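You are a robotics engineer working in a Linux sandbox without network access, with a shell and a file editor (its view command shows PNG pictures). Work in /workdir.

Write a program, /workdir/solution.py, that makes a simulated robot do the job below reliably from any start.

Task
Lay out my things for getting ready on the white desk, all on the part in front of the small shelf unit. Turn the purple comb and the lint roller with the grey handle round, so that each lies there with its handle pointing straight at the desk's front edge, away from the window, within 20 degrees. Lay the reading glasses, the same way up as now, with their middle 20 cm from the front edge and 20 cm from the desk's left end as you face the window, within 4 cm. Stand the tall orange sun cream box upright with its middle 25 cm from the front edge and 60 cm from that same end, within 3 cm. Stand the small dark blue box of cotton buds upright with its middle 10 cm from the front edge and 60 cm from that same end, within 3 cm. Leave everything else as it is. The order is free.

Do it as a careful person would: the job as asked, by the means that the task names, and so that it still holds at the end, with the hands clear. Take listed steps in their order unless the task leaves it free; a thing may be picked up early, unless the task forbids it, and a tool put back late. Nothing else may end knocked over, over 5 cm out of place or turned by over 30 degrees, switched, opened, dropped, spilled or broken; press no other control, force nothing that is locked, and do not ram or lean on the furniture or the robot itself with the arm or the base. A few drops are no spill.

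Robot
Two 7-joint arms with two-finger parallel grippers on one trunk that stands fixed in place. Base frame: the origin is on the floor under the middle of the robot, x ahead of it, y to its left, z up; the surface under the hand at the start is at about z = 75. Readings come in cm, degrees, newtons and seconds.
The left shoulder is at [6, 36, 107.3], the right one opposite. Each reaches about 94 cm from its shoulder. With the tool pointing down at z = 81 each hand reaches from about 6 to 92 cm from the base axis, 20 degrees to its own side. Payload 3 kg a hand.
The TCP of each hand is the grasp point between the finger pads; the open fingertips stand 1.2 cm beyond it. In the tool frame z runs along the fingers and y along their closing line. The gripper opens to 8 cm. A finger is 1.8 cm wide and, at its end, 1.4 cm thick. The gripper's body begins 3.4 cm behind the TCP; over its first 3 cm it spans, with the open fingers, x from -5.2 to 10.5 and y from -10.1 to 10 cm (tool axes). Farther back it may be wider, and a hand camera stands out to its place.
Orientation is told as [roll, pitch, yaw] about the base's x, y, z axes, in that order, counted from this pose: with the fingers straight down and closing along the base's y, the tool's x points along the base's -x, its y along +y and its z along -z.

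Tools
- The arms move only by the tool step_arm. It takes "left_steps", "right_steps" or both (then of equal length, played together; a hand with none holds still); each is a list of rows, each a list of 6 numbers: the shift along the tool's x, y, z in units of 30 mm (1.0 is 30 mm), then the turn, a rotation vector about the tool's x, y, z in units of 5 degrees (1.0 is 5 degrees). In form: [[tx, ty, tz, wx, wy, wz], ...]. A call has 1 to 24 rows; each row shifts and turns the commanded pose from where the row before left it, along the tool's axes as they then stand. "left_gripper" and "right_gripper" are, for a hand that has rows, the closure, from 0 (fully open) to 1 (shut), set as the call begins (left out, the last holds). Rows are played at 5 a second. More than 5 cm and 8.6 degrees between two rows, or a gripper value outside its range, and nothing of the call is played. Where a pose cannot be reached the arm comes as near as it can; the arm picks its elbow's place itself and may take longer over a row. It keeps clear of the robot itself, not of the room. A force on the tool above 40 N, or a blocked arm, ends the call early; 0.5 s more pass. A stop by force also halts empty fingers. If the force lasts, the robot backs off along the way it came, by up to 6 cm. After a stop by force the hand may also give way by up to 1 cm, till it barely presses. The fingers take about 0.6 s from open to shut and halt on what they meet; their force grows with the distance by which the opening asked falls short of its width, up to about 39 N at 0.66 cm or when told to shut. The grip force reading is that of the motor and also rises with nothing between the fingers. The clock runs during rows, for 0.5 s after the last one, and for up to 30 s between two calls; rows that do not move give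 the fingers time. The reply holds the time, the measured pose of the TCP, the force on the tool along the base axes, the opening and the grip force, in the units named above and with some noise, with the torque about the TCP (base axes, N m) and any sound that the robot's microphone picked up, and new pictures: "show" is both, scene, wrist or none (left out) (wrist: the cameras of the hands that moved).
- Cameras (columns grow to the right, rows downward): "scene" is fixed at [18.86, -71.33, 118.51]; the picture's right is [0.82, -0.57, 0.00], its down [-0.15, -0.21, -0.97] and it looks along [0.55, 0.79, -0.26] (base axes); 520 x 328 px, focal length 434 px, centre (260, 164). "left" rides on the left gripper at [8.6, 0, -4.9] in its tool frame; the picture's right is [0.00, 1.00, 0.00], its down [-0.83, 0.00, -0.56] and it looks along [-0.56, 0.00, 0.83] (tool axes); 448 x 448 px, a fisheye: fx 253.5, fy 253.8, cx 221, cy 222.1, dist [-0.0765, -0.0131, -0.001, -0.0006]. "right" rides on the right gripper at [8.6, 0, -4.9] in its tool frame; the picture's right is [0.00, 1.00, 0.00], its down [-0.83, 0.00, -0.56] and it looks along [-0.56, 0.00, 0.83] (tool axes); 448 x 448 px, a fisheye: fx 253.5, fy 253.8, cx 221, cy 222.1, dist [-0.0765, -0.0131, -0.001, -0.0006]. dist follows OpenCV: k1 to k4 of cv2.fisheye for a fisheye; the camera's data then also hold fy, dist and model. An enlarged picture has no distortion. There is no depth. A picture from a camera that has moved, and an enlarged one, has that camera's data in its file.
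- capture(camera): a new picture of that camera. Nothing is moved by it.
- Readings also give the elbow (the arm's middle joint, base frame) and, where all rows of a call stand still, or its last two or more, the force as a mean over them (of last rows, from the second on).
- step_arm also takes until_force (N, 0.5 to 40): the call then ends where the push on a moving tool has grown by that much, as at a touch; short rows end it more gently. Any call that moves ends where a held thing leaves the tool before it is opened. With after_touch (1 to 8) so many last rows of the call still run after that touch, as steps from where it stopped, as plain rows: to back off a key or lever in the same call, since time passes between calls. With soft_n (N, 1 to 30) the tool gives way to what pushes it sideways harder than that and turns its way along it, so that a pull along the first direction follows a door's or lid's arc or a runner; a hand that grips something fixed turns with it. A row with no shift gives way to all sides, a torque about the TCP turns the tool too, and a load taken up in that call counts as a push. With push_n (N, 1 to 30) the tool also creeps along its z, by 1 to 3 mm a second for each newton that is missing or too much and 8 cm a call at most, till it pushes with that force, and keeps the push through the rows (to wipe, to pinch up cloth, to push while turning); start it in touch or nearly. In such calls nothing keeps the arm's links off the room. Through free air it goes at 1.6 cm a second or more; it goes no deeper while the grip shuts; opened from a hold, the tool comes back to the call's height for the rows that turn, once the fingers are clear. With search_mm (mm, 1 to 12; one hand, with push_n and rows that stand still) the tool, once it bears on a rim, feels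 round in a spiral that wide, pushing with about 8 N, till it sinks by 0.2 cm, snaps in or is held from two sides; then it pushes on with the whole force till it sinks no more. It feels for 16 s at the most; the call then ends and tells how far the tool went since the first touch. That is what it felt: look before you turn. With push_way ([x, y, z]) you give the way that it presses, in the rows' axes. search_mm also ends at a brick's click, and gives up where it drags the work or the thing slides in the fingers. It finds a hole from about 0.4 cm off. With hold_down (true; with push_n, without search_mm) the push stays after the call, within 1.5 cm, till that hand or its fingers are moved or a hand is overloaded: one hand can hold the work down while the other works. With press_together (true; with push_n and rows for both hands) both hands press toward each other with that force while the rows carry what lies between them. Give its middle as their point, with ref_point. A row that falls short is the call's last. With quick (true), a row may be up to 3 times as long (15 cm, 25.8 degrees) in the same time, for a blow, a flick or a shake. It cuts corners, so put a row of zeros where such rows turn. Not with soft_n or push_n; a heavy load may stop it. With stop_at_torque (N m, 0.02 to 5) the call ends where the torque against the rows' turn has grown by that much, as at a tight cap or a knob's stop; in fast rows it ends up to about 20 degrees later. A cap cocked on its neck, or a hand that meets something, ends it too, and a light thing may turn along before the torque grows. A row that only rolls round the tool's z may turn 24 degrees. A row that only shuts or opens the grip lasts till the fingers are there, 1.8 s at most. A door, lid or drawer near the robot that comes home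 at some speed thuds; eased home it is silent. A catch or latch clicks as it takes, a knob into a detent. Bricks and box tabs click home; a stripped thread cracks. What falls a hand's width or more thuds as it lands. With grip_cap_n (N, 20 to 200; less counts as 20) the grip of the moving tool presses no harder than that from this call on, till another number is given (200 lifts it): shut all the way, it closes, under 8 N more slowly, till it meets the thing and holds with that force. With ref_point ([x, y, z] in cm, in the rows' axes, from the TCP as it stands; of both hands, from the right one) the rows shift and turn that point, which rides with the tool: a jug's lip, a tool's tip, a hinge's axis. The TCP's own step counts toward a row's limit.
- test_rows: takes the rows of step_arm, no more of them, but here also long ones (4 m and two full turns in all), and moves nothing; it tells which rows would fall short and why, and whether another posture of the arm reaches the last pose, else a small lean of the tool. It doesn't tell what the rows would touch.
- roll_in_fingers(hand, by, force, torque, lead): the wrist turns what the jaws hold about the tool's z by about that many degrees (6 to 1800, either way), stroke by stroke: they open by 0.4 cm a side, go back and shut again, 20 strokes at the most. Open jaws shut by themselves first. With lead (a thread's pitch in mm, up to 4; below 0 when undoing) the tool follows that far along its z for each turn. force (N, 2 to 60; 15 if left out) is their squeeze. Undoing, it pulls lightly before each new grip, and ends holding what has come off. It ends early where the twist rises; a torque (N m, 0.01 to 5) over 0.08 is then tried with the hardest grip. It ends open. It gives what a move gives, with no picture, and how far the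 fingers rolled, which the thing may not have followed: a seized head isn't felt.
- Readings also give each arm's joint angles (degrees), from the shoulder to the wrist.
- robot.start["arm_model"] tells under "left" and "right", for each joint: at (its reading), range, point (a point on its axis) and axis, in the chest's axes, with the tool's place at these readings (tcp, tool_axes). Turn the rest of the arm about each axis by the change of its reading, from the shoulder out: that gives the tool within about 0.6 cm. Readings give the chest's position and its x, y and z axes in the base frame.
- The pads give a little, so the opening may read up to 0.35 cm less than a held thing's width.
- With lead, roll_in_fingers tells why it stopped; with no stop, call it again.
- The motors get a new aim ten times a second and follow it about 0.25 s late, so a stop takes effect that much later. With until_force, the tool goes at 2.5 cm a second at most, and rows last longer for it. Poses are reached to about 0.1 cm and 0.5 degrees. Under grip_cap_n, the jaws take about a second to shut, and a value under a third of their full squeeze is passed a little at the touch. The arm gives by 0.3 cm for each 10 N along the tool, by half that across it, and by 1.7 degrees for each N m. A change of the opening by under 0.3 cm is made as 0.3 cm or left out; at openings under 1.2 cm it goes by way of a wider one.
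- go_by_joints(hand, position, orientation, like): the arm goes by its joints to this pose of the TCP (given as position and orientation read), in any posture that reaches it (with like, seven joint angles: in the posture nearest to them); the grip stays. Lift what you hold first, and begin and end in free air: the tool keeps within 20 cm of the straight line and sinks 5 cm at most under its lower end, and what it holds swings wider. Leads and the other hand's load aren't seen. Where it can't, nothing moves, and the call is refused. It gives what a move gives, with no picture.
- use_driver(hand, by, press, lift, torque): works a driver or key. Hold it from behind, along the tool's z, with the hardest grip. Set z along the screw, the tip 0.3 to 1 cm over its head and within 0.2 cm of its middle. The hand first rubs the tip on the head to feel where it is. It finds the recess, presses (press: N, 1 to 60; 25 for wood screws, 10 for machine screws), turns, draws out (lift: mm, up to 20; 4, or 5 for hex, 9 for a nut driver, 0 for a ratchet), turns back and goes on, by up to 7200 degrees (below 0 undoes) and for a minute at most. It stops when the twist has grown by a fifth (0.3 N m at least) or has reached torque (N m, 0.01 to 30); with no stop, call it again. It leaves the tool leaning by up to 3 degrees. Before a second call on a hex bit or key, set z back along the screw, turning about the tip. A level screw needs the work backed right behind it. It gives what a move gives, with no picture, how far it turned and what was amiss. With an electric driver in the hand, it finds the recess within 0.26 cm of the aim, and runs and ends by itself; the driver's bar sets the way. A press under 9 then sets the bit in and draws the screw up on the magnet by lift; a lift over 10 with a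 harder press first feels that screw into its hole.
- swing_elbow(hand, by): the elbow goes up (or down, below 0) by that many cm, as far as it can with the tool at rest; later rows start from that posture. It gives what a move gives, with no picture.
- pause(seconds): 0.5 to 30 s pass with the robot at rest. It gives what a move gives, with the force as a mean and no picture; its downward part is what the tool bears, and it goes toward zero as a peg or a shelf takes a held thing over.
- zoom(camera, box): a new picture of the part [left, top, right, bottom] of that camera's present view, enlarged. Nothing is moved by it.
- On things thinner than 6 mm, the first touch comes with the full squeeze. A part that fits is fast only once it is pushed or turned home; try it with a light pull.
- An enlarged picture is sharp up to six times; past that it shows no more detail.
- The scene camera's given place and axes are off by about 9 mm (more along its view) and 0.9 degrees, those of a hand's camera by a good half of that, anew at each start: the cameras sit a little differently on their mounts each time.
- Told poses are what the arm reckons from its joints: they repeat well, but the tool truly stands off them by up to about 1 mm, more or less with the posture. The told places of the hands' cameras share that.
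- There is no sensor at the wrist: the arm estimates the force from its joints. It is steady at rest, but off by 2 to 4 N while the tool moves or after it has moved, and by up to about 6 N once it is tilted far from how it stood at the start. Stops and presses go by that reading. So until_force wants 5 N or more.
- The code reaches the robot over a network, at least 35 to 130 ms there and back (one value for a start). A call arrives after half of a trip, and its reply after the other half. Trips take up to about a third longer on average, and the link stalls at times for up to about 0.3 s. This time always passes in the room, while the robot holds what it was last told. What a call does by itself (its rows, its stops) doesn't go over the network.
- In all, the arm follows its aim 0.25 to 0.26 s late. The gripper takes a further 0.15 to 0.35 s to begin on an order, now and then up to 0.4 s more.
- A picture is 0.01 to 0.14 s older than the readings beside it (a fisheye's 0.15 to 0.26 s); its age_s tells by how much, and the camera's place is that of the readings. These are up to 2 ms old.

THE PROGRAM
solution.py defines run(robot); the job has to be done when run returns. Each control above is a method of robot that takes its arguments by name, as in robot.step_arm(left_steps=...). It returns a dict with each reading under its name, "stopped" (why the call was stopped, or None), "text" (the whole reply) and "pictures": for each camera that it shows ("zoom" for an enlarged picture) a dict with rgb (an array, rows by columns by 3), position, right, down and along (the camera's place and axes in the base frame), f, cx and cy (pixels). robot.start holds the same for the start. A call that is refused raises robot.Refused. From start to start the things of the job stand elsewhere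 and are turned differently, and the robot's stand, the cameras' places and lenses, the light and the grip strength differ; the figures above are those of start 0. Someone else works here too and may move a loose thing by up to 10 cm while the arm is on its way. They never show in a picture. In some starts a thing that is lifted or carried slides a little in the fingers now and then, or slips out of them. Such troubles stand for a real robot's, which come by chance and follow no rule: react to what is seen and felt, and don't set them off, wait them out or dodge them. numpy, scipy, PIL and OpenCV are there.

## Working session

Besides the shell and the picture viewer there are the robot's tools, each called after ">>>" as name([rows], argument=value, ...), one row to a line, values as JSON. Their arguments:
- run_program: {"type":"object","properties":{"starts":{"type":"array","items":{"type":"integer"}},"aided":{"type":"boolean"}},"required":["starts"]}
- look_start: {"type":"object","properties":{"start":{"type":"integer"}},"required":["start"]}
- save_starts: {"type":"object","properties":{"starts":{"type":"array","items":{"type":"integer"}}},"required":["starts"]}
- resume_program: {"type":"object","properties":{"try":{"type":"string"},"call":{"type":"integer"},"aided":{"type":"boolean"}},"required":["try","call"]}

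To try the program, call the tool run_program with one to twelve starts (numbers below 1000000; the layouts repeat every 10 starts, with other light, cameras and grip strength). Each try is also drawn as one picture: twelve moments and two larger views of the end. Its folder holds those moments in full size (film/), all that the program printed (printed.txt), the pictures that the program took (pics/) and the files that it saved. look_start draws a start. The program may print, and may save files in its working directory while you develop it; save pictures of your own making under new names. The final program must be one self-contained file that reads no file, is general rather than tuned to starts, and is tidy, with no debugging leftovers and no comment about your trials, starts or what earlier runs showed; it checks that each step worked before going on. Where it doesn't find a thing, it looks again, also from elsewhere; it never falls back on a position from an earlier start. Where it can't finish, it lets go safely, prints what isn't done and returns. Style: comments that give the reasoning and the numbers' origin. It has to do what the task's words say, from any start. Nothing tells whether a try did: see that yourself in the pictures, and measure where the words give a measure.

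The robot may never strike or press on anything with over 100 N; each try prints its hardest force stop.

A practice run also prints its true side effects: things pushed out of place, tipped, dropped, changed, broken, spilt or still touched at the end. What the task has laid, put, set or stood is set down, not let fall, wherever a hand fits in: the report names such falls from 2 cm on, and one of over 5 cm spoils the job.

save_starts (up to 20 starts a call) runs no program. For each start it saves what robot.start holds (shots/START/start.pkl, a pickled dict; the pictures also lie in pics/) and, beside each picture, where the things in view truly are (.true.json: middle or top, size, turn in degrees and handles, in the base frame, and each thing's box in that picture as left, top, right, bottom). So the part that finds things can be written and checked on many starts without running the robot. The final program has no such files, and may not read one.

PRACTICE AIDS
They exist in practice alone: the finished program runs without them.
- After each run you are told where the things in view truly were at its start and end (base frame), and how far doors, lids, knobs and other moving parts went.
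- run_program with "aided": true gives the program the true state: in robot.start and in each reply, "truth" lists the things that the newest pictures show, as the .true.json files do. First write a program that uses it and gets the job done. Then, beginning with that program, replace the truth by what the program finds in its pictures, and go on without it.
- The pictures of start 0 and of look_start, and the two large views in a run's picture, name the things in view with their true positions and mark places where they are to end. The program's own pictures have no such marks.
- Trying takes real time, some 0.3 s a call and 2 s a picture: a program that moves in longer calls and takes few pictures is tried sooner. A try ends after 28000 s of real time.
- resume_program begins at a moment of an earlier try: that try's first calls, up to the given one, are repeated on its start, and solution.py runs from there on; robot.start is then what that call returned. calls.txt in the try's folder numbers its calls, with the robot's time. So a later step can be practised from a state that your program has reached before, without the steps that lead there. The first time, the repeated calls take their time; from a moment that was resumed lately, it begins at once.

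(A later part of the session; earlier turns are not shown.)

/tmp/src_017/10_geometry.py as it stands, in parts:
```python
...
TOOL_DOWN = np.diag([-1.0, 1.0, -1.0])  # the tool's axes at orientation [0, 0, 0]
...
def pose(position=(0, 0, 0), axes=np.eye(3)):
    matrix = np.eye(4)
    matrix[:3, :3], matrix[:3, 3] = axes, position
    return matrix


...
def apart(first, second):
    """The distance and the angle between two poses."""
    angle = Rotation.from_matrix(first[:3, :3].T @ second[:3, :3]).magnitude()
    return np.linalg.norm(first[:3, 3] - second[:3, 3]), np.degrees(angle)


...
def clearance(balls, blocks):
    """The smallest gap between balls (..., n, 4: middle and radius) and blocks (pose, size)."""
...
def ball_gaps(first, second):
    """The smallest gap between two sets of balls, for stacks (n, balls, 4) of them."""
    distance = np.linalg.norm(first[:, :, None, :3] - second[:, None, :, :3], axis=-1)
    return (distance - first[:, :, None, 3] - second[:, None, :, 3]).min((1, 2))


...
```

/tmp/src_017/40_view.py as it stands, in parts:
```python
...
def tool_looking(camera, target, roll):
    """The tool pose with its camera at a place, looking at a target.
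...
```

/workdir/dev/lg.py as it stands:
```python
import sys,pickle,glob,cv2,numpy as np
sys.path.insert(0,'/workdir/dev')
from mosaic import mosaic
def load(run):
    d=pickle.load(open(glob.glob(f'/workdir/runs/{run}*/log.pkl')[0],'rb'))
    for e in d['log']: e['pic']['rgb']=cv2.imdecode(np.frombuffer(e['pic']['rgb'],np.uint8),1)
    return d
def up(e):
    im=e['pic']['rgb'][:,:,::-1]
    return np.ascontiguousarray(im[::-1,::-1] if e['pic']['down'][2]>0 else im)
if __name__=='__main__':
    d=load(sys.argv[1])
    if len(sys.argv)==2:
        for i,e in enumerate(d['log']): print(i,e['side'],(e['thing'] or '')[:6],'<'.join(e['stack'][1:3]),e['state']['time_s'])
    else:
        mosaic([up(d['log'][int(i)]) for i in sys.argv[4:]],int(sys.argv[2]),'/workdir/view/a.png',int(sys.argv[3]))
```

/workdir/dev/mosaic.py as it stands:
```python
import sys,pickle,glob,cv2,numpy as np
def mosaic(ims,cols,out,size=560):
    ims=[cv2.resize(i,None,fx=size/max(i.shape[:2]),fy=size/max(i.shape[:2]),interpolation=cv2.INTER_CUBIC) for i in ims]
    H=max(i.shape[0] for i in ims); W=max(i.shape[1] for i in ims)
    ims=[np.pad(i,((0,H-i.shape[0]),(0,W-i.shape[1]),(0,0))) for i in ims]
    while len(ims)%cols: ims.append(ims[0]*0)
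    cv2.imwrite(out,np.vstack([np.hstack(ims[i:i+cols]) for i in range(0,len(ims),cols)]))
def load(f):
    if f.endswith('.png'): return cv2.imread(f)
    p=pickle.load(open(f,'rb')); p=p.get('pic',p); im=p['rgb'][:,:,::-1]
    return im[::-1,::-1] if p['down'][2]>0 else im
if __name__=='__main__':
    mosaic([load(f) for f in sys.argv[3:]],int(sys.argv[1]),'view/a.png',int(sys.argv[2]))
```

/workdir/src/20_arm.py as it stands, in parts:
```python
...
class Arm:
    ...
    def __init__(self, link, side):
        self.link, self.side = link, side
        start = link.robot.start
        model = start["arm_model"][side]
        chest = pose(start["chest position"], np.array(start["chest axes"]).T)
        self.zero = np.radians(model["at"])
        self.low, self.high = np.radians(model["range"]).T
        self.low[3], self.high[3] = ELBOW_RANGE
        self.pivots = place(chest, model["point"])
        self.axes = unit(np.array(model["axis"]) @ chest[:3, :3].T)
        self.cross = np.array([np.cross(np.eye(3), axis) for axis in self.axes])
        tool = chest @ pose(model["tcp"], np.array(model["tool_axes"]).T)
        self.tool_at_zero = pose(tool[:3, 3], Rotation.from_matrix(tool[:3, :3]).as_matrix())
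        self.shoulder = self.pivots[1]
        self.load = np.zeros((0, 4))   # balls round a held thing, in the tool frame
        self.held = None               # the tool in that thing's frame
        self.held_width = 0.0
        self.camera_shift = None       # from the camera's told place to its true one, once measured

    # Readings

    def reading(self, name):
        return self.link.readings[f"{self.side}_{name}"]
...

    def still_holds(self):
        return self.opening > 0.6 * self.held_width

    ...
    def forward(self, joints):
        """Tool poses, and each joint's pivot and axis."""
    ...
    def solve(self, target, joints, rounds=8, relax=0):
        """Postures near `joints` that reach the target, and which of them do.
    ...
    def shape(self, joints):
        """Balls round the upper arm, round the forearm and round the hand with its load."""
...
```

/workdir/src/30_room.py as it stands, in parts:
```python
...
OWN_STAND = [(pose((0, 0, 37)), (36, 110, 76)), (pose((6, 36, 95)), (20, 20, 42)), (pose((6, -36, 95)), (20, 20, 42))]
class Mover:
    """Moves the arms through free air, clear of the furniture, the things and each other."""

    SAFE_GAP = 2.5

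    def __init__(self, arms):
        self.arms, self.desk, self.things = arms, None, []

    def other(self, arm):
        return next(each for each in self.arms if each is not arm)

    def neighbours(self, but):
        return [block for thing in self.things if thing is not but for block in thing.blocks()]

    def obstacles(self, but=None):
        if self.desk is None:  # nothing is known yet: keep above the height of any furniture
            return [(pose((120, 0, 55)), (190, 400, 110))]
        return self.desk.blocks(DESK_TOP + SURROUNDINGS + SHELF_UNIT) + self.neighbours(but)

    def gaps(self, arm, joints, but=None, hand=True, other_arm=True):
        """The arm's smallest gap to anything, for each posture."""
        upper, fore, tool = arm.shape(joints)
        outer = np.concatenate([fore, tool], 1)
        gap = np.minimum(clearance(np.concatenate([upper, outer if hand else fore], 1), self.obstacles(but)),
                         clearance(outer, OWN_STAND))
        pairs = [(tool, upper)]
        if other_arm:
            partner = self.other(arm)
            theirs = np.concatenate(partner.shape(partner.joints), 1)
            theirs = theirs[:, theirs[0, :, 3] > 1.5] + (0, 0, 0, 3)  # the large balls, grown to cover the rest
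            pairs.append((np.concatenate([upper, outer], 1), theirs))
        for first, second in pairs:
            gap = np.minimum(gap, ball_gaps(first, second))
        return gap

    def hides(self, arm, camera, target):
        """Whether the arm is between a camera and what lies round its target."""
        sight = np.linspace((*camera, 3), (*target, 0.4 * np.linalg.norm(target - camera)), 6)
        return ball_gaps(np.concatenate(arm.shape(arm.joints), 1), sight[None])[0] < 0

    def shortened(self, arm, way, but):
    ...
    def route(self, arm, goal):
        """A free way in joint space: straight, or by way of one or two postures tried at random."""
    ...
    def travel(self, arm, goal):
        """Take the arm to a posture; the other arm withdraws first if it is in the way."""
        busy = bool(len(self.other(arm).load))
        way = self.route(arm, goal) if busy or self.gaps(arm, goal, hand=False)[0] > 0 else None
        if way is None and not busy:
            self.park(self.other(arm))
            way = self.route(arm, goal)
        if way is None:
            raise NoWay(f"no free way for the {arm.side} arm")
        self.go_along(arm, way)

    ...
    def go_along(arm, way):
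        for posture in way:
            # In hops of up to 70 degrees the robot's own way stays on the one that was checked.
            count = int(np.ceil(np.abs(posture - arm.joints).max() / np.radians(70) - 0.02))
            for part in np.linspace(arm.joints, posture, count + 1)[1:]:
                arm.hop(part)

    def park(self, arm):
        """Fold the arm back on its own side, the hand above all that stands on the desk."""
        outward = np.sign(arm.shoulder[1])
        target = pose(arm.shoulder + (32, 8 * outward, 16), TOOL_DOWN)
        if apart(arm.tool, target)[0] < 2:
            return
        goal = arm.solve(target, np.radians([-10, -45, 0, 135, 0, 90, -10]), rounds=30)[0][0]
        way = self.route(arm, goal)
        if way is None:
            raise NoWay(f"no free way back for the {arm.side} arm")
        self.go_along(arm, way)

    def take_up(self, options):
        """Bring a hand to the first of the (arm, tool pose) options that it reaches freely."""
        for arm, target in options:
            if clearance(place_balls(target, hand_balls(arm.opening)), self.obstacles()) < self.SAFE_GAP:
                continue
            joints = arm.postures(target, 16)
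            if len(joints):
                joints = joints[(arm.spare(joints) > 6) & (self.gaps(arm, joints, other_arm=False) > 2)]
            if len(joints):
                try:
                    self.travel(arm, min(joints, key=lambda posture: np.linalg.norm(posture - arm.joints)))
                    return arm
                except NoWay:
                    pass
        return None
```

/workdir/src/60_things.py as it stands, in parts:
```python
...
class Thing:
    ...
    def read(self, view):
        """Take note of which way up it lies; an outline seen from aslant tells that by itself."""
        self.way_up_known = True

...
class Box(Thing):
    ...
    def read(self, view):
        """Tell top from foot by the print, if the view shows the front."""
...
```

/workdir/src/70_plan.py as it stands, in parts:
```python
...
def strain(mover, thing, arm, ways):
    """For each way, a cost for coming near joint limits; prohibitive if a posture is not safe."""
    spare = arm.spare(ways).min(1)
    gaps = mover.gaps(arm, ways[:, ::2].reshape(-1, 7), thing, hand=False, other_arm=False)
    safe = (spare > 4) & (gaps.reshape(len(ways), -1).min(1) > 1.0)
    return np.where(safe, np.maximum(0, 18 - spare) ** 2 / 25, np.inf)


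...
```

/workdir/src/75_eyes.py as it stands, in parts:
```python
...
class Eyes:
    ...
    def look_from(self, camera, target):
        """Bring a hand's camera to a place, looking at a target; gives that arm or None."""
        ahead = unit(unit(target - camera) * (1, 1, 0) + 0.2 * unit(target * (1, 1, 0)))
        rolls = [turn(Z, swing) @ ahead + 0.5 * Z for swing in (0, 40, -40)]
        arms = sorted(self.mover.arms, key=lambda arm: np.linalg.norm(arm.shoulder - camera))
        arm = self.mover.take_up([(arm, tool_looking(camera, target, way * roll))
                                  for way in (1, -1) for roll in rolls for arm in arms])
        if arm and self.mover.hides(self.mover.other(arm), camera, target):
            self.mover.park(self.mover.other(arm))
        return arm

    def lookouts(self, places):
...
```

```bash
cd /workdir; cat src/80_job.py; cat dev/hooks.py dev/drop.py dev/core.py
```

```text
# ----------------------------------------------------------------------------
# The job.
# ----------------------------------------------------------------------------

TOUCH = 6.0   # N; the force estimate is off by up to 4 N while the hand moves
ROUNDS = 4    # over all the things; what is blocked in one round may be free in the next
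ATTEMPTS = 6  # on one thing in one round


class Job:
    def __init__(self, robot):
        self.link = Link(robot)
        self.mover = Mover([Arm(self.link, side) for side in ("left", "right")])
        self.eyes = Eyes(self.link, self.mover)
        self.things, self.troubles = [], {}

    def others(self, thing):
        return [other for other in self.things if other is not thing]

    # Handling

    def approach(self, thing, plan):
        """Bring the open fingers round the thing, looking at it on the way."""
        arm, grasp = plan.arm, plan.grasp
        if abs(arm.opening - grasp.opening) > 0.3:
            arm.fingers(grasp.opening)
        self.mover.travel(arm, plan.ready)
        for part in thing.looks:
            expected = thing.pose
            if part < 1:
                arm.reach(shifted(grasp.tool(expected), part * grasp.standoff), until_force=10)
            if not self.eyes.spot(thing, arm) or farness(thing.pose, expected, 1.6, 12) > 1:
                arm.line(shifted(grasp.tool(expected), grasp.standoff))
                raise Setback("it is not where it was")
        tool = grasp.tool(thing.pose)
        try:
            if not grasp.in_tray:  # the last stretch runs along the fingers
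                arm.reach(shifted(tool, -4.5 * tool[:3, 2]), until_force=10)
            else:
                arm.reach(shifted(tool, thing.looks[-1] * grasp.standoff))
            if isinstance(thing, Comb) and not plan.drags:  # feel for the desk, then clear it by 1 mm
                arm.reach(shifted(tool, 0.5 * Z), 1.0, until_force=10)
                arm.line(shifted(tool, -0.5 * Z), 0.1, until_force=TOUCH)
                arm.line(shifted(arm.tool, 0.1 * Z))
            else:
                arm.reach(tool, 0.5, until_force=8)
        except Setback:
            self.withdraw(thing, arm, shifted(tool, grasp.standoff))
            raise

    def withdraw(self, thing, arm, standoff):
        """Back off from a grasp that failed; the thing may have been pushed."""
        arm.line(shifted(arm.tool, standoff[:3, 3] - arm.tool[:3, 3]), 1.0)
        self.eyes.spot(thing, arm)

    def grip(self, thing, arm, grasp):
        arm.fingers(0, thing.force)
        if abs(arm.opening - grasp.width) > 0.6:
            arm.fingers(grasp.opening)
            return False
        arm.load = place_balls(inverse(grasp.held), thing.balls())
        arm.held, arm.held_width = grasp.held, arm.opening
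        return True

    def carry(self, thing, plan):
        """Lift the thing clear and bring it to the hover over its goal."""
        arm = plan.arm
        first, *rest = lift_way(thing, plan.grasp)
        thing.pose = None
        arm.reach(first, 0.7, until_force=14)
        for target in rest:
            arm.reach(target)
        self.mover.go_along(arm, self.mover.shortened(arm, plan.carry, thing))
        if not arm.still_holds():
            raise Setback("it has slipped out")

    def hand_over(self, thing, plan):
        giver, taker, grasp = plan.arm, plan.then.arm, plan.then.grasp
        if abs(taker.opening - grasp.opening) > 0.3:
            taker.fingers(grasp.opening)
        self.mover.travel(taker, plan.then.ready)
        at = giver.tool @ inverse(giver.held)
        try:
            taker.reach(grasp.tool(at), 0.5, until_force=8)
            if not self.grip(thing, taker, grasp):
                raise Setback("the second hand has missed it")
        except Setback:
            taker.line(shifted(taker.tool, grasp.standoff))
            raise
        giver.let_go(plan.grasp.opening)
        giver.reach(shifted(giver.tool, -9 * giver.tool[:3, 2]), 1.0)
        self.mover.park(giver)
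        thing.pose = at

    def set_down(self, thing, plan):
        """Lower the thing until the desk is felt, let go, and see how it stands."""
        arm = plan.arm
        if isinstance(thing, Box):  # only a box has to be quite upright as it is let go
            arm.held = thing.in_hand(self.eyes.picture(arm), arm.held)
        lowered = plan.goal @ arm.held
        arm.reach(shifted(lowered, HOVER * Z), 1.0)
        # Slowly for the last 8 mm, since a stop takes a quarter of a second.
        touched = (arm.line(shifted(lowered, 0.8 * Z), 0.5, until_force=TOUCH)
                   or arm.line(shifted(lowered, -1.5 * Z), 0.1, until_force=TOUCH))
        if not arm.still_holds():
            raise Setback("it has slipped out")
        if not touched:
            raise Setback("the desk was not felt")
        arm.let_go(plan.grasp.opening)
        thing.pose, thing.last, thing.fallen = plan.goal, plan.goal, False
        for target in retreat_from(arm.tool):
            arm.reach(target)
        self.eyes.spot(thing, arm)

    def drag(self, thing, plan):
        """Feel for the thing's top, and draw it along under a light push."""
        arm, shift = plan.arm, plan.goal[:3, 3] - thing.pose[:3, 3]
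        if arm.line(shifted(arm.tool, -2.5 * Z), 0.1, until_force=TOUCH):
            arm.line(shifted(arm.tool, shift), 0.6, push_n=TOUCH, push_way=(-arm.tool[2, :3]).tolist())
            thing.pose = thing.last = plan.goal
        arm.line(shifted(arm.tool, Z), 0.5)
        self.withdraw(thing, arm, shifted(arm.tool, plan.grasp.standoff))

    def transfer(self, thing, plan):
        self.approach(thing, plan)
        if plan.drags:
            return self.drag(thing, plan)
        if not self.grip(thing, plan.arm, plan.grasp):
            self.withdraw(thing, plan.arm, shifted(plan.arm.tool, plan.grasp.standoff))
            raise Setback("the fingers have missed it")
        self.carry(thing, plan)
        if plan.then:
            self.hand_over(thing, plan)
            plan = plan.then
            self.carry(thing, plan)
        self.set_down(thing, plan)

    def free_hands(self, thing):
        """After a setback: put down what is still held, or note that it fell, and get the hands clear."""
        for arm in self.mover.arms:
            if not len(arm.load):
                continue
            self.link.call("pause", seconds=1.0)  # emptied fingers take that long to shut
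            thing.pose, thing.last, thing.fallen = None, arm.tool @ inverse(arm.held), True
            if arm.still_holds():  # straight down until it bears on something
                height = place_balls(arm.tool, arm.load)[:, 2].min() - DESK_Z
                arm.line(shifted(arm.tool, -(height + 1) * Z), 0.3, until_force=TOUCH)
                arm.let_go(min(FULL_OPENING, arm.held_width + 2.6))
            for target in retreat_from(arm.tool):  # shut fingers stay so until they are clear of what fell
                arm.line(target, until_force=12)
            arm.let_go(FULL_OPENING)

    # The order of work

    def work_on(self, thing):
        """Move a thing until it is seen to be laid out; gives up for this round if there is no way."""
        for attempt in range(ATTEMPTS + 1):
            plan = None
            try:
                lost = thing.pose is None
                if lost and thing.fallen:  # it may have knocked others
                    self.check_all()
                if lost:
                    self.eyes.locate(thing)
                if not thing.way_up_known or (lost and thing.leans()):
                    self.eyes.examine(thing)
                thing.done = not thing.fallen and thing.laid_out(self.others(thing))
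                if thing.done or attempt == ATTEMPTS:
                    return
                plan = plan_for(self.mover, thing)
                self.transfer(thing, plan)
            except Setback as setback:
                print(f"{thing.name}: {setback}")
                self.troubles[thing.name] = str(setback)
                self.free_hands(thing)
                if plan:
                    thing.failed_grasps.append((plan.arm.side, plan.grasp.held))
                elif isinstance(setback, NoWay):
                    return

    def check_all(self):
        """Look over the desk: a thing may have rolled on, or been moved, since it was last seen."""
        for arm in itertools.islice(self.eyes.lookouts(DESK_LOOKOUTS), 1):
            wide = self.eyes.picture(arm)
            for thing in self.things:
                if thing.pose is not None and (thing.on_desk() or thing.fallen):
                    self.eyes.spot(thing, arm, wide)
            for thing in self.things:
                thing.done = thing.done and thing.pose is not None and thing.laid_out(self.others(thing))

    def run(self):
        overview = self.eyes.find_desk()
        desk = self.mover.desk
        # Comb and roller first, which clears the three spots.  The glasses are in the
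        # hand's way to the orange box, and the blue box stands before that.
        self.things = self.mover.things = [Roller(desk), Comb(desk), Glasses(desk), WideBox(desk), TallBox(desk)]
        for thing in self.things[:2]:
            thing.seen_at(thing.find([overview]))
        for _ in range(ROUNDS):
            for thing in self.things:
                if not thing.done:
                    self.work_on(thing)
            self.check_all()
            if all(thing.done for thing in self.things):
                return

    def finish(self):
        """Take the hands away and tell what is left."""
        for arm in self.mover.arms:
            try:
                self.mover.park(arm)
            except Setback as setback:
                print(setback)
        for thing in self.things:
            if not thing.done:
                print(f"Not done: {thing.name} ({self.troubles.get(thing.name, 'not seen at its place')})")
        if self.things and all(thing.done for thing in self.things):
            print("All five things are laid out.")


def run(robot):
    job = Job(robot)
    try:
        job.run()
    except Setback as setback:
        print(f"Not done: {setback}")
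    job.finish()


# ======================= development hooks =======================
import pickle as _pickle, inspect as _inspect, time as _time
_LOG = []
import builtins as _builtins
_FILE = open('dev.txt', 'w', buffering=1)
def print(*a, **k):
    _builtins.print('%4.0f' % (_JOB[0].link.readings['time_s'] if _JOB and hasattr(_JOB[0], 'link') else 0), '#%d' % _CALLS[0], *a, file=_FILE)
_CALLS = [0]
def _verdict():
    t = _TRUTH.get('window desk top')
    if t is None: return 'no truth'
    a = t['yaw'] + 90
    desk = Desk(np.array(t['top']) - turn(Z, a) @ [16.7, -39, 0], a)
    out, ok = [], True
    for name, spot, tol, z in (('lint roller', None, 0, 77.6), ('purple comb', None, 180, 75.2), ('reading glasses', (20, 20), 4, 76.45), ('blue cotton bud box', (10, 60), 3, 78.9), ('orange sun cream box', (25, 60), 3, 82.1)):
        t = _TRUTH.get(name)
        if t is None: ok = False; out.append('?'); continue
        m = desk.measures(np.array(t['centre']))
        if spot is None:
            e = wrap(t['yaw'] - a - tol); good = abs(e) < 20 and 0 < m[0] < 31 and 0 < m[1] < 78
            out.append('%.0f deg (%.0f,%.0f)' % (e, m[0], m[1]))
        else:
            e = np.linalg.norm(m[:2] - spot); good = e < tol and t.get('tilt', 0) < 15
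            out.append('%.1f cm' % e + (' tilt %s' % t.get('tilt') if t.get('tilt', 0) > 3 else ''))
        good &= abs(m[2] - z) < 0.4
        ok &= bool(good)
    return ('OK ' if ok else 'FAILED ') + ', '.join(out)
_TRUTH = {}
_NAMES = {'blue box of cotton buds': 'blue cotton bud box'}
_MAIN = ['lint roller', 'purple comb', 'reading glasses', 'blue cotton bud box', 'orange sun cream box']
_JOB = []
_HELD = [None]
def _note_truth(reply):
    for t in reply.get('truth') or []:
        if not any(w in t['name'] for w in ('roller', 'comb', 'glasses', 'sun cream', 'bud box', 'chest', 'compact', 'tray', 'dark nail', 'pin case', 'hair clip', 'desk top', 'lotion bottle', 'pouch')) or 'jaw' in t['name']: continue
        key = t['name'] + (' %d' % round(_JOB[0].mover.desk.measures(np.array(t['centre']))[1] / 5) if 'clip' in t['name'] and _JOB and _JOB[0].mover.desk else '')
        old = _TRUTH.get(key)
        if old and 'centre' in t and 'yaw' in t:
            d = np.linalg.norm(np.array(old['centre']) - t['centre'])
            holder = next((a for a in _JOB[0].mover.arms if len(a.load)), None) if _JOB else None
            if holder is not None and t['name'] in _MAIN and t['name'] == _HELD[0] and np.linalg.norm(holder.tool[:3, 3] - t['centre']) < 9:
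                rel = place(inverse(holder.tool), t['centre']); was = _TRUTH.get('rel ' + key)
                if was is None or np.linalg.norm(was[0] - rel) > 0.3 or abs(was[1] - t.get('tilt', 0)) > 1.5:
                    print('   [held]', key, np.round(rel, 2), 'tilt', t.get('tilt'), 'opening', holder.opening)
                    _TRUTH['rel ' + key] = (rel, t.get('tilt', 0))
            elif d > 0.15 or abs(wrap(old['yaw'] - t['yaw'])) > 1.5 or abs(old.get('tilt', 0) - t.get('tilt', 0)) > 1.5:
                m = _JOB[0].mover.desk.measures(np.array(t['centre'])) if _JOB and _JOB[0].mover.desk else t['centre']
                print('   [truth]', key, np.round(m, 1), 'yaw', t['yaw'], 'tilt', t.get('tilt'), 'moved %.1f' % d)
        _TRUTH[key] = t
_call = Link.call
def _logged(self, name, **kw):
    reply = _call(self, name, **kw)
    _CALLS[0] += 1
    _HELD[0] = next((f.frame.f_locals['thing'].name for f in _inspect.stack(0)[1:9] if 'thing' in f.frame.f_locals), None); _HELD[0] = _NAMES.get(_HELD[0], _HELD[0])
    if reply.get('stopped') and not ('as was asked' in reply['stopped'] and kw.get('until_force') == TOUCH and len(kw.get('left_steps') or kw.get('right_steps')) > 8): print('   [stop]', name, reply['stopped'].replace('the force on the tool changed by as much as was asked', 'touch').split('; the commanded')[0])
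    _note_truth(reply)
    for cam, pic in (reply.get('pictures') or {}).items():
        stack = [f.function for f in _inspect.stack()[1:7]]
        thing = next((f.frame.f_locals['thing'].name for f in _inspect.stack()[1:7] if 'thing' in f.frame.f_locals), None)
        p = dict(pic); p['rgb'] = cv2.imencode('.png', pic['rgb'])[1].tobytes()
        side = kw.get('camera')
        arm = next((a for a in _JOB[0].mover.arms if a.side == side), None) if _JOB and hasattr(_JOB[0], 'mover') else None
        _LOG.append(dict(pic=p, side=side, stack=stack, thing=thing, truth=reply.get('truth'), error=None if arm is None else arm.camera_shift,
                         state={k: v for k, v in self.readings.items() if k not in ('pictures', 'text', 'truth', 'arm_model')}))
    return reply
Link.call = _logged
_plan_for = plan_for
def plan_for(mover, thing):
    t0 = _time.process_time()
    plan = _plan_for(mover, thing)
    if VERBOSE: print('  plan', thing.name[:12], plan.arm.side, 'cost %.1f' % plan.cost, 'goal', np.round(mover.desk.measures(plan.goal[:3, 3]), 1), 'up %.1f' % plan.goal[2, 2], 'handover' * bool(plan.then) + 'DRAG' * bool(plan.drags), 'tilt %.0f w %.1f' % (np.degrees(np.arccos(np.clip(-plan.grasp.tool(thing.pose)[2, 2], -1, 1))), plan.grasp.width), '%.1fs' % (_time.process_time() - t0))
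    return plan
_find = Thing.find
def _find_logged(self, views):
    found = _find(self, views)
    if VERBOSE:
        t = _TRUTH.get(_NAMES.get(self.name, self.name))
        if found is None:
            print('  find', self.name[:12], 'None', 'expected' * (self.pose is not None))
        else:
            r = self.rate(views)(found[None], 0.15)[0]
            err = '' if t is None else 'err %s %.0f' % (np.round(found[:3, 3] - t['centre'], 1), (heading(found[:3, 0]) - t['yaw'] + 90) % 180 - 90)
            if t is None or VERBOSE > 1 or np.linalg.norm(found[:3, 3] - t['centre']) > 0.5 or r < self.least + 0.08:
                print('  find', self.name[:12], '%.2f' % r, np.round(self.desk.measures(found[:3, 3]), 1), 'up %.1f' % found[2, 2], err)
    return found
Thing.find = _find_logged
_run = run
_init = Job.__init__
def _job_init(self, robot):
    _JOB.append(self)
    _init(self, robot)
    _note_truth(robot.start)
Job.__init__ = _job_init
def run(robot):
    np.set_printoptions(precision=2, suppress=True, linewidth=200)
    if 'left' not in (robot.start.get('pictures') or {}) or 'right' not in robot.start['pictures']:
        robot.start['pictures'] = {side: robot.capture(camera=side)['pictures'][side] for side in ('left', 'right')}
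    try:
        _run(robot)
    finally:
        start = dict(robot.start)
        _pickle.dump(dict(start=start, log=_LOG), open('log.pkl', 'wb'))
        print('cpu %.0f s' % _time.process_time(), _verdict())
        _builtins.print(_verdict(), {k: v[:40] for k, v in _JOB[0].troubles.items()}, 'done', [int(t.done) for t in _JOB[0].things])

# ---- drop test: lets things fall once on their way
import zlib as _zlib
_DROPPED = set()
_carry = Job.carry
DROP_THINGS = ('blue', 'oran')
def _dropping(self, thing, plan):
    if thing.name in _DROPPED or thing.name[:4] not in DROP_THINGS:
        return _carry(self, thing, plan)
    _DROPPED.add(thing.name)
    rng = np.random.default_rng(_zlib.crc32(self.eyes.start_pictures['left']['rgb'].tobytes() + thing.name.encode()))
    arm = plan.arm
    first, *rest = lift_way(thing, plan.grasp)
    thing.pose = None
    lift = between(arm.tool, first, 0.7, 6)
    back = between(first, rest[0], 2, 6) if rest else []
    on = list(arm.forward(np.array(plan.carry))[0])
    way = lift + back + on
    phase = rng.choice(3, p=(0.25, 0.5, 0.25)) if back else 2
    k = (rng.integers(len(lift) // 2, len(lift)), len(lift) + rng.integers(0, max(1, len(back))), len(lift) + len(back) + rng.integers(0, len(on)))[phase]
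    arm.reach(way[min(k, len(lift) - 1)], 0.7, until_force=14)
    if k >= len(lift) and back: arm.reach(way[min(k, len(lift) + len(back) - 1)])
    j = k - len(lift) - len(back)
    if j > 0: self.mover.go_along(arm, self.mover.shortened(arm, plan.carry[:j], thing))
    ahead = way[min(k + (3, 3, 2)[phase], len(way) - 1)]
    arm.line(ahead, (0.7, 2, 3)[phase], **{arm.side + '_gripper': float(np.clip(1 - (arm.opening + 1.5) / 8, 0, 1))})
    arm.play([[0.0] * 6] * 2)
    arm.fingers(0)
    raise Setback('TEST DROP phase %d %d/%d from %s' % (phase, k, len(way), np.round(self.mover.desk.measures(arm.tool[:3, 3]))))
Job.carry = _dropping
import sys,glob
sys.path.insert(0,'/workdir/dev')
exec(''.join(open(f).read() for f in sorted(glob.glob('/workdir/src/[0-9]*.py'))))
from sel import load, runs, up
from mosaic import mosaic
np.set_printoptions(precision=2, suppress=True, linewidth=200)
class FakeRobot:
    def __init__(s,start): s.start=start
def view_of(d,e,error=None):
    link=Link(FakeRobot(d['start'])); link.readings=e['state']
    arm=Arm(link,e['side']); arm.camera_shift=error
    v=View(e['pic'],arm); v.arm=arm
    return v
def truth_of(e,name):
    name={'blue box of cotton buds':'blue cotton bud box'}.get(name,name)
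    return next((t for t in e['truth'] or [] if t['name']==name),None)
def true_pose(e,name):
    t=truth_of(e,name)
    return None if t is None else pose(t['centre'],turn(Z,t['yaw']+180*(name=='lint roller')))
def true_desk(d):
    for tr in [d['start'].get('truth')]+[e['truth'] for e in d['log']]:
        for t in tr or []:
            if t['name']=='window desk top':
                a=t['yaw']+90
                return Desk(np.array(t['top'])-turn(Z,a)@[16.7,-39,0],a)
def draw(v,pts,col=(0,0,255),im=None,k=2):
    im=cv2.resize(v.rgb[:,:,::-1],None,fx=k,fy=k,interpolation=cv2.INTER_CUBIC) if im is None else im
    for p in v.project(pts).reshape(-1,2): cv2.circle(im,tuple((((p+0.5)*k-0.5)*8).round().astype(int).clip(-99999,99999).tolist()),10,col,-1,cv2.LINE_AA,3)
    return im
def start_views(st):
    d=dict(start=st); vs=[]
    for side in ('left','right'):
        e=dict(pic=st['pictures'][side],side=side,state=st)
        r,s=camera_shift(view_of(d,e)); vs.append(view_of(d,e,s)); vs[-1].r=r; vs[-1].s=s
    return vs
def calibrated(d):
    vs=start_views(d['start']); d['shift']=dict(left=vs[0].s,right=vs[1].s)
    return lambda e: view_of(d,e,d['shift'][e['side']])
```

```bash
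cd /workdir; cp -r src /tmp/src_018; python3 - <<'EOF'
import re
def sub(f, a, b, n=1):
    s=open(f).read(); assert s.count(a)>=1, (f,a); 
    if n==1: assert s.count(a)==1,(f,a,s.count(a))
    open(f,'w').write(s.replace(a,b))
# ---- arm: a home posture
sub('src/20_arm.py','''        self.camera_shift = None       # from the camera's told place to its true one, once measured
''','''        self.camera_shift = None       # from the camera's told place to its true one, once measured
        # Folded back on its own side, the hand above all that stands on the desk.
        home = pose(self.shoulder + (32, 8 * np.sign(self.shoulder[1]), 16), TOOL_DOWN)
        self.home = self.solve(home, np.radians([-10, -45, 0, 135, 0, 90, -10]), rounds=30)[0][0]
''')
sub('src/20_arm.py','''    def still_holds(self):
''','''    def at_home(self):
        return apart(self.tool, self.forward(self.home)[0][0])[0] < 2

    def still_holds(self):
''')
f='src/30_room.py'
sub(f,'''    """Moves the arms through free air, clear of the furniture, the things and each other."""
''','''    """Moves the arms through free air, clear of the furniture, the things and each other.

    Except for a handover, only one arm is out at a time and the other waits at home.
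    """
''')
sub(f,'''    def gaps(self, arm, joints, but=None, hand=True, other_arm=True):
        """The arm's smallest gap to anything, for each posture."""
        upper, fore, tool = arm.shape(joints)
        outer = np.concatenate([fore, tool], 1)
        gap = np.minimum(clearance(np.concatenate([upper, outer if hand else fore], 1), self.obstacles(but)),
                         clearance(outer, OWN_STAND))
        pairs = [(tool, upper)]
        if other_arm:
            partner = self.other(arm)
            theirs = np.concatenate(partner.shape(partner.joints), 1)
            theirs = theirs[:, theirs[0, :, 3] > 1.5] + (0, 0, 0, 3)  # the large balls, grown to cover the rest
            pairs.append((np.concatenate([upper, outer], 1), theirs))
        for first, second in pairs:
            gap = np.minimum(gap, ball_gaps(first, second))
        return gap

    def hides(self, arm, camera, target):
        """Whether the arm is between a camera and what lies round its target."""
        sight = np.linspace((*camera, 3), (*target, 0.4 * np.linalg.norm(target - camera)), 6)
        return ball_gaps(np.concatenate(arm.shape(arm.joints), 1), sight[None])[0] < 0
''','''    def gaps(self, arm, joints, but=None, hand=True, alone=False):
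        """The arm's smallest gap to anything, for each posture; if `alone`, with the other arm at home."""
        upper, fore, tool = arm.shape(joints)
        outer = np.concatenate([fore, tool], 1)
        partner = self.other(arm)
        theirs = np.concatenate(partner.shape(partner.home if alone else partner.joints), 1)
        theirs = theirs[:, theirs[0, :, 3] > 1.5] + (0, 0, 0, 3)  # the large balls, grown to cover the rest
        return np.min([clearance(np.concatenate([upper, outer if hand else fore], 1), self.obstacles(but)),
                       clearance(outer, OWN_STAND), ball_gaps(tool, upper),
                       ball_gaps(np.concatenate([upper, outer], 1), theirs)], 0)
''')
sub(f,'other_arm=False','alone=True',0)
sub('src/70_plan.py','other_arm=False','alone=True',0)
sub(f,'''        """Take the arm to a posture; the other arm withdraws first if it is in the way."""
        busy = bool(len(self.other(arm).load))
        way = self.route(arm, goal) if busy or self.gaps(arm, goal, hand=False)[0] > 0 else None
        if way is None and not busy:
            self.park(self.other(arm))
            way = self.route(arm, goal)
        if way is None:
''','''        """Take the arm to a posture."""
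        self.make_room_for(arm)
        way = self.route(arm, goal)
        if way is None:
''')
s=open(f).read()
a=s.index('    def park(self, arm):'); b=s.index('    def take_up')
s=s[:a]+'''    def park(self, arm):
        """Take the arm home; gives whether there was a free way."""
        way = [] if arm.at_home() else self.route(arm, arm.home)
        self.go_along(arm, way or [])
        return way is not None

    def make_room_for(self, arm):
        """Send the other arm home unless it holds something; if this one bars its way, this one goes first."""
        partner = self.other(arm)
        if not len(partner.load) and not self.park(partner) and not len(arm.load) and self.park(arm):
            self.park(partner)

'''+s[b:]
open(f,'w').write(s)
f='src/75_eyes.py'
sub(f,'''        arms = sorted(self.mover.arms, key=lambda arm: np.linalg.norm(arm.shoulder - camera))
        arm = self.mover.take_up([(arm, tool_looking(camera, target, way * roll))
                                  for way in (1, -1) for roll in rolls for arm in arms])
        if arm and self.mover.hides(self.mover.other(arm), camera, target):
            self.mover.park(self.mover.other(arm))
        return arm
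''','''        # The nearer arm first; one that is out already counts as 25 cm nearer.
        arms = sorted(self.mover.arms, key=lambda arm: np.linalg.norm(arm.shoulder - camera) + 25 * arm.at_home())
        return self.mover.take_up([(arm, tool_looking(camera, target, way * roll))
                                   for way in (1, -1) for roll in rolls for arm in arms])
''')
EOF
grep -n "park\|other_arm" src/*.py dev/*.py; cat dev/plans.py
```

```text
src/30_room.py:146:    def park(self, arm):
src/30_room.py:155:        if not len(partner.load) and not self.park(partner) and not len(arm.load) and self.park(arm):
src/30_room.py:156:            self.park(partner)
src/80_job.py:92:        self.mover.park(giver)
src/80_job.py:211:                self.mover.park(arm)
# plans.py thing count [umin umax vmin vmax]: teleporting test of the planner from random lying poses
exec(open('/workdir/dev/core.py').read())
import pickle, json, time
def scene(s):
    st=pickle.load(open(f'/workdir/shots/{s}/start.pkl','rb')); tr={}
    for f in glob.glob(f'/workdir/shots/{s}/pics/*.true.json'):
        j=json.load(open(f)); j=j if isinstance(j,list) else j.get('things',j)
        for t in j: tr[t['name']]=t
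    t=tr['window desk top']; a=t['yaw']+90
    desk=Desk(np.array(t['top'])-turn(Z,a)@[16.7,-39,0],a)
    link=Link(FakeRobot(st)); mover=Mover([Arm(link,x) for x in ('left','right')]); mover.desk=desk
    things=mover.things=[Roller(desk),Comb(desk),Glasses(desk),WideBox(desk),TallBox(desk)]
    for th,(n,extra) in zip(things,(('lint roller',180),('purple comb',0))):
        th.seen_at(pose(tr[n]['centre'],turn(Z,tr[n]['yaw']+extra)))
    for th,(u,v,z,yaw) in zip(things[2:],((33.4,28.7,103.9,-60),(36.35,42.6,94.3,-90),(39.45,41.7,97.5,-90))):
        th.seen_at(pose(desk.at(u,v,z),turn(Z,a+yaw)))
    return mover
def short(mover,at): 
    m=mover.desk.measures(at[:3,3]); return '(%.0f,%.0f %s %.0f)'%(m[0],m[1],'xyz'[np.argmax(np.abs(at[2,:3]))]+'-+'[int(at[2,np.argmax(np.abs(at[2,:3]))]>0)],wrap(heading(at[:3,2] if abs(at[2,2])<0.9 else at[:3,0])-mover.desk.azimuth))
def settle(mover,th,limit=4):
    trail=[]
    for i in range(limit+1):
        others=[o for o in mover.things if o is not th]
        if th.laid_out(others): th.done=True; return True,trail
        if i==limit: break
        try: p=plan_for(mover,th)
        except NoWay: trail.append('NoWay'); break
        trail.append(p.arm.side[0]+'%.0f'%p.cost+'H'*bool(p.then)+'D'*bool(p.drags)); p=p.then or p
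        th.pose=th.last=p.goal; trail.append(short(mover,p.goal))
    return False,trail
if __name__=='__main__':
    k=dict(roller=0,comb=1,glasses=2,blue=3,orange=4)[sys.argv[1]]; n=int(sys.argv[2])
    u0,u1,v0,v1=map(float,sys.argv[3:7]) if len(sys.argv)>3 else (6,24,37,66)
    rng=np.random.default_rng(0); tot=[]; 
    for s in range(10):
        mover=scene(s)
        for th in mover.things[:k]:
            ok,tr=settle(mover,th)
            if not ok or len(tr)>2: print('layout',s,th.name,ok,tr)
        th=mover.things[k]
        if n==0:
            t0=time.time(); ok,tr=settle(mover,th); print(s,ok,*tr,'%.1fs'%(time.time()-t0)); continue
        for i in range(n):
            while True:
                axes=th.restings[rng.integers(min(1,len(th.restings)-1),len(th.restings))] if rng.uniform()<0.9 else th.symmetries[rng.integers(len(th.symmetries))]
                if k>=3 and rng.uniform()<0.5: axes=th.restings[1]
                axes=turn(Z,rng.uniform(0,360))@axes@th.symmetries[rng.integers(len(th.symmetries))]
                at=th.resting(rng.uniform(u0,u1),rng.uniform(v0,v1),axes)
                if clearance(place_balls(at,th.balls()),[b for o in mover.things if o is not th for b in o.blocks()]+mover.desk.blocks(SHELF_UNIT))>0.1: break
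            th.pose=th.last=at; th.done=False; t0=time.time(); ok,tr=settle(mover,th); dt=time.time()-t0
            tot.append((ok,len(tr)//2,dt))
            if not ok or len(tr)>4: print(s,ok,short(mover,at),*tr,'%.1fs'%dt,flush=True)
    if tot: tot=np.array(tot); print('ok %.2f moves %.2f time %.1f max %.1f'%(*tot.mean(0),tot[:,2].max()))
```

```bash
cd /workdir; cat /tmp/t.py; cat dev/sel.py; ls runs | tail -20; ls runs/018*56*; cat runs/018*56*/dev.txt | head -40
```

```text
exec(open('/workdir/dev/core.py').read())
import pickle
cases=[]
for p in runs('012,013,014,015,016,018'):
    d=load(p); desk=true_desk(d)
    es=[e for e in d['log'] if (e['thing'] or '').startswith('blue') and 'approach' in e['stack']][:2]
    if len(es)<2 or truth_of(es[1],'blue cotton bud box') is None or truth_of(es[1],'blue cotton bud box')['centre'][2]<90: continue
    st=dict(d['start']); 
    cases.append((p[-11:],dict(start=st),es,desk.frame))
pickle.dump(cases,open('/tmp/blue_cases.pkl','wb'))
for p,d,es,fr in cases:
    e=es[1]; desk=Desk(fr[:2,3],heading(fr[:3,0])); th=WideBox(desk); T=true_pose(e,th.name); out=[]
    r,s=camera_shift(view_of(d,e))
    for shift in (e['error'],s):
        th.pose=T; v=view_of(d,e,shift); f=th.find([v]); out.append(place(inverse(T),f[:3,3])[:2])
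    print(p,e['side'][0],e['error'],'%.2f'%r,s-e['error'],*out,'%.1f'%wrap(heading(f[:3,0])-heading(T[:3,0])),e['state'][e['side']+'_grip_width'])
import sys,glob,pickle,cv2,numpy as np
sys.path.insert(0,'/workdir/dev')
from mosaic import mosaic
from lg import up
def load(path):
    d=pickle.load(open(path+'/log.pkl','rb'))
    for e in d['log']: e['pic']['rgb']=cv2.imdecode(np.frombuffer(e['pic']['rgb'],np.uint8),1)
    return d
def runs(pat): return [p for q in pat.split(',') for p in sorted(glob.glob(f'/workdir/runs/{q}*')) if glob.glob(p+'/log.pkl')]
if __name__=='__main__':
    ims=[]
    for p in runs(sys.argv[1]):
        d=load(p)
        es=[e for e in d['log'] if eval(sys.argv[4],dict(e=e,s=e['stack'],t=e['thing'] or ''))]
        if len(sys.argv)>5: es=[es[int(i)] for i in sys.argv[5].split(',') if int(i)<len(es)]
        ims+=[up(e) for e in es]
    print(len(ims)); mosaic(ims,int(sys.argv[2]),'/workdir/view/a.png',int(sys.argv[3]))
015_start42
015_start43
016_start41
016_start44
016_start45
016_start46
016_start47
016_start48
016_start49
016_start50
016_start51
016_start52
017_start53
017_start54
018_start55
018_start56
018_start57
018_start58
018_start59
018_start61
calls.txt
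dev.txt
film
film.png
log.pkl
pics
printed.txt
solution.py
   5 #3   plan lint roller right cost 0.9 goal [17.3 71.5 77.5] up 1.0  tilt 0 w 2.3 0.2s
  26 #14    [held] lint roller [ 1.4  -0.01  0.44] tilt 0 opening 2.41
  43 #25   plan purple comb left cost 1.9 goal [16.  31.  75.2] up 1.0  tilt 0 w 1.2 0.1s
  64 #38    [held] purple comb [ 2.31 -0.46  1.07] tilt 0 opening 1.2
  92 #55   plan reading glas left cost 10.6 goal [20.  20.  76.4] up 1.0  tilt 26 w 2.0 0.4s
 108 #63    [truth] reading glasses [ 33.5  28.6 103.9] yaw -58.0 tilt 0 moved 0.2
 110 #64    [held] reading glasses [-0.12  0.01  0.5 ] tilt 0 opening 2.07
 132 #81   plan blue box of  left cost 2.1 goal [10.  60.  78.9] up 1.0  tilt 86 w 7.2 0.1s
 147 #92    [truth] orange sun cream box [40.5 41.5 97.6] yaw -87.0 tilt 4 moved 0.8
 147 #92    [truth] blue cotton bud box [37.4 42.5 94.4] yaw -78.0 tilt 4 moved 0.8
 147 #92    [truth] black hair clip 9 [33.5 43.6 92.1] yaw -93.0 tilt 0 moved 0.2
 147 #92    [truth] pink tray [37.1 45.1 92.3] yaw -89.0 tilt 0 moved 0.2
 147 #92    [truth] clear hair pin case [40.7 48.  95.4] yaw -89.0 tilt 4 moved 0.8
 147 #92    [truth] dark nail polish [37.4 49.1 93.2] yaw -89.0 tilt 0 moved 0.2
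 147 #92    [truth] black hair clip 10 [33.7 48.9 92.1] yaw -84.0 tilt 0 moved 0.2
 149 #93    [truth] orange sun cream box [41.  41.6 97.5] yaw -91.0 tilt 0 moved 0.5
 149 #93    [truth] blue cotton bud box [38.3 44.8 94.3] yaw -89.0 tilt 0 moved 2.5
 149 #93    [truth] black hair clip 9 [34.2 43.6 92.1] yaw -95.0 tilt 0 moved 0.7
 149 #93    [truth] brown hair clip 8 [34.1 39.3 92.1] yaw -92.0 tilt 0 moved 0.8
 149 #93    [truth] pink tray [37.9 45.2 92.3] yaw -92.0 tilt 0 moved 0.8
 149 #93    [truth] clear hair pin case [40.9 48.5 95.3] yaw -92.0 tilt 0 moved 0.5
 149 #93    [truth] black hair clip 10 [34.2 48.9 92.1] yaw -85.0 tilt 0 moved 0.5
 149 #93    [truth] dark nail polish [38.1 49.9 93.2] yaw -89.0 tilt 0 moved 1.1
 150 #94    [truth] blue cotton bud box [38.3 45.4 94.3] yaw -85.0 tilt 1 moved 0.6
 150 #94    [truth] clear hair pin case [41.1 48.5 95.3] yaw -92.0 tilt 1 moved 0.2
 150 #94    [truth] dark nail polish [38.1 50.2 93.2] yaw -90.0 tilt 0 moved 0.3
 153 #97 blue box of cotton buds: the fingers have missed it
 153 #97   plan blue box of  right cost 6.8 goal [10.  60.  78.9] up 1.0  tilt 86 w 7.2 0.2s
 176 #111    [stop] step_arm stopped in row 8 (right hand): touch
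 176 #111    [truth] orange sun cream box [41.2 41.7 97.5] yaw -91.0 tilt 0 moved 0.2
 176 #111    [truth] black hair clip 9 [34.4 43.5 92.1] yaw -96.0 tilt 0 moved 0.2
 176 #111    [truth] clear hair pin case [41.3 48.5 95.4] yaw -93.0 tilt 3 moved 0.3
 176 #111    [truth] black hair clip 10 [34.3 48.8 92.1] yaw -87.0 tilt 0 moved 0.1
 176 #111    [truth] dark nail polish [38.7 50.2 93.3] yaw -90.0 tilt 6 moved 0.6
 178 #112    [truth] brown hair clip 8 [34.4 39.2 92.1] yaw -93.0 tilt 0 moved 0.3
 178 #112    [truth] dark nail polish [38.4 50.2 93.2] yaw -89.0 tilt 0 moved 0.3
 178 #112    [truth] clear hair pin case [41.1 48.5 95.3] yaw -93.0 tilt 0 moved 0.2
 179 #114 blue box of cotton buds: the right hand fell short by 1.2 cm (stopped in row 8 (right hand): the force on the tool changed by as much as was asked; the commanded pose now lies on the row's line, as far along as the tool got)
 179 #114 blue box of cotton buds: there is no way to take it and put it down
 188 #118    [truth] lotion bottle [45.1 38.1 99.1] yaw -92.0 tilt 0 moved 0.4
```

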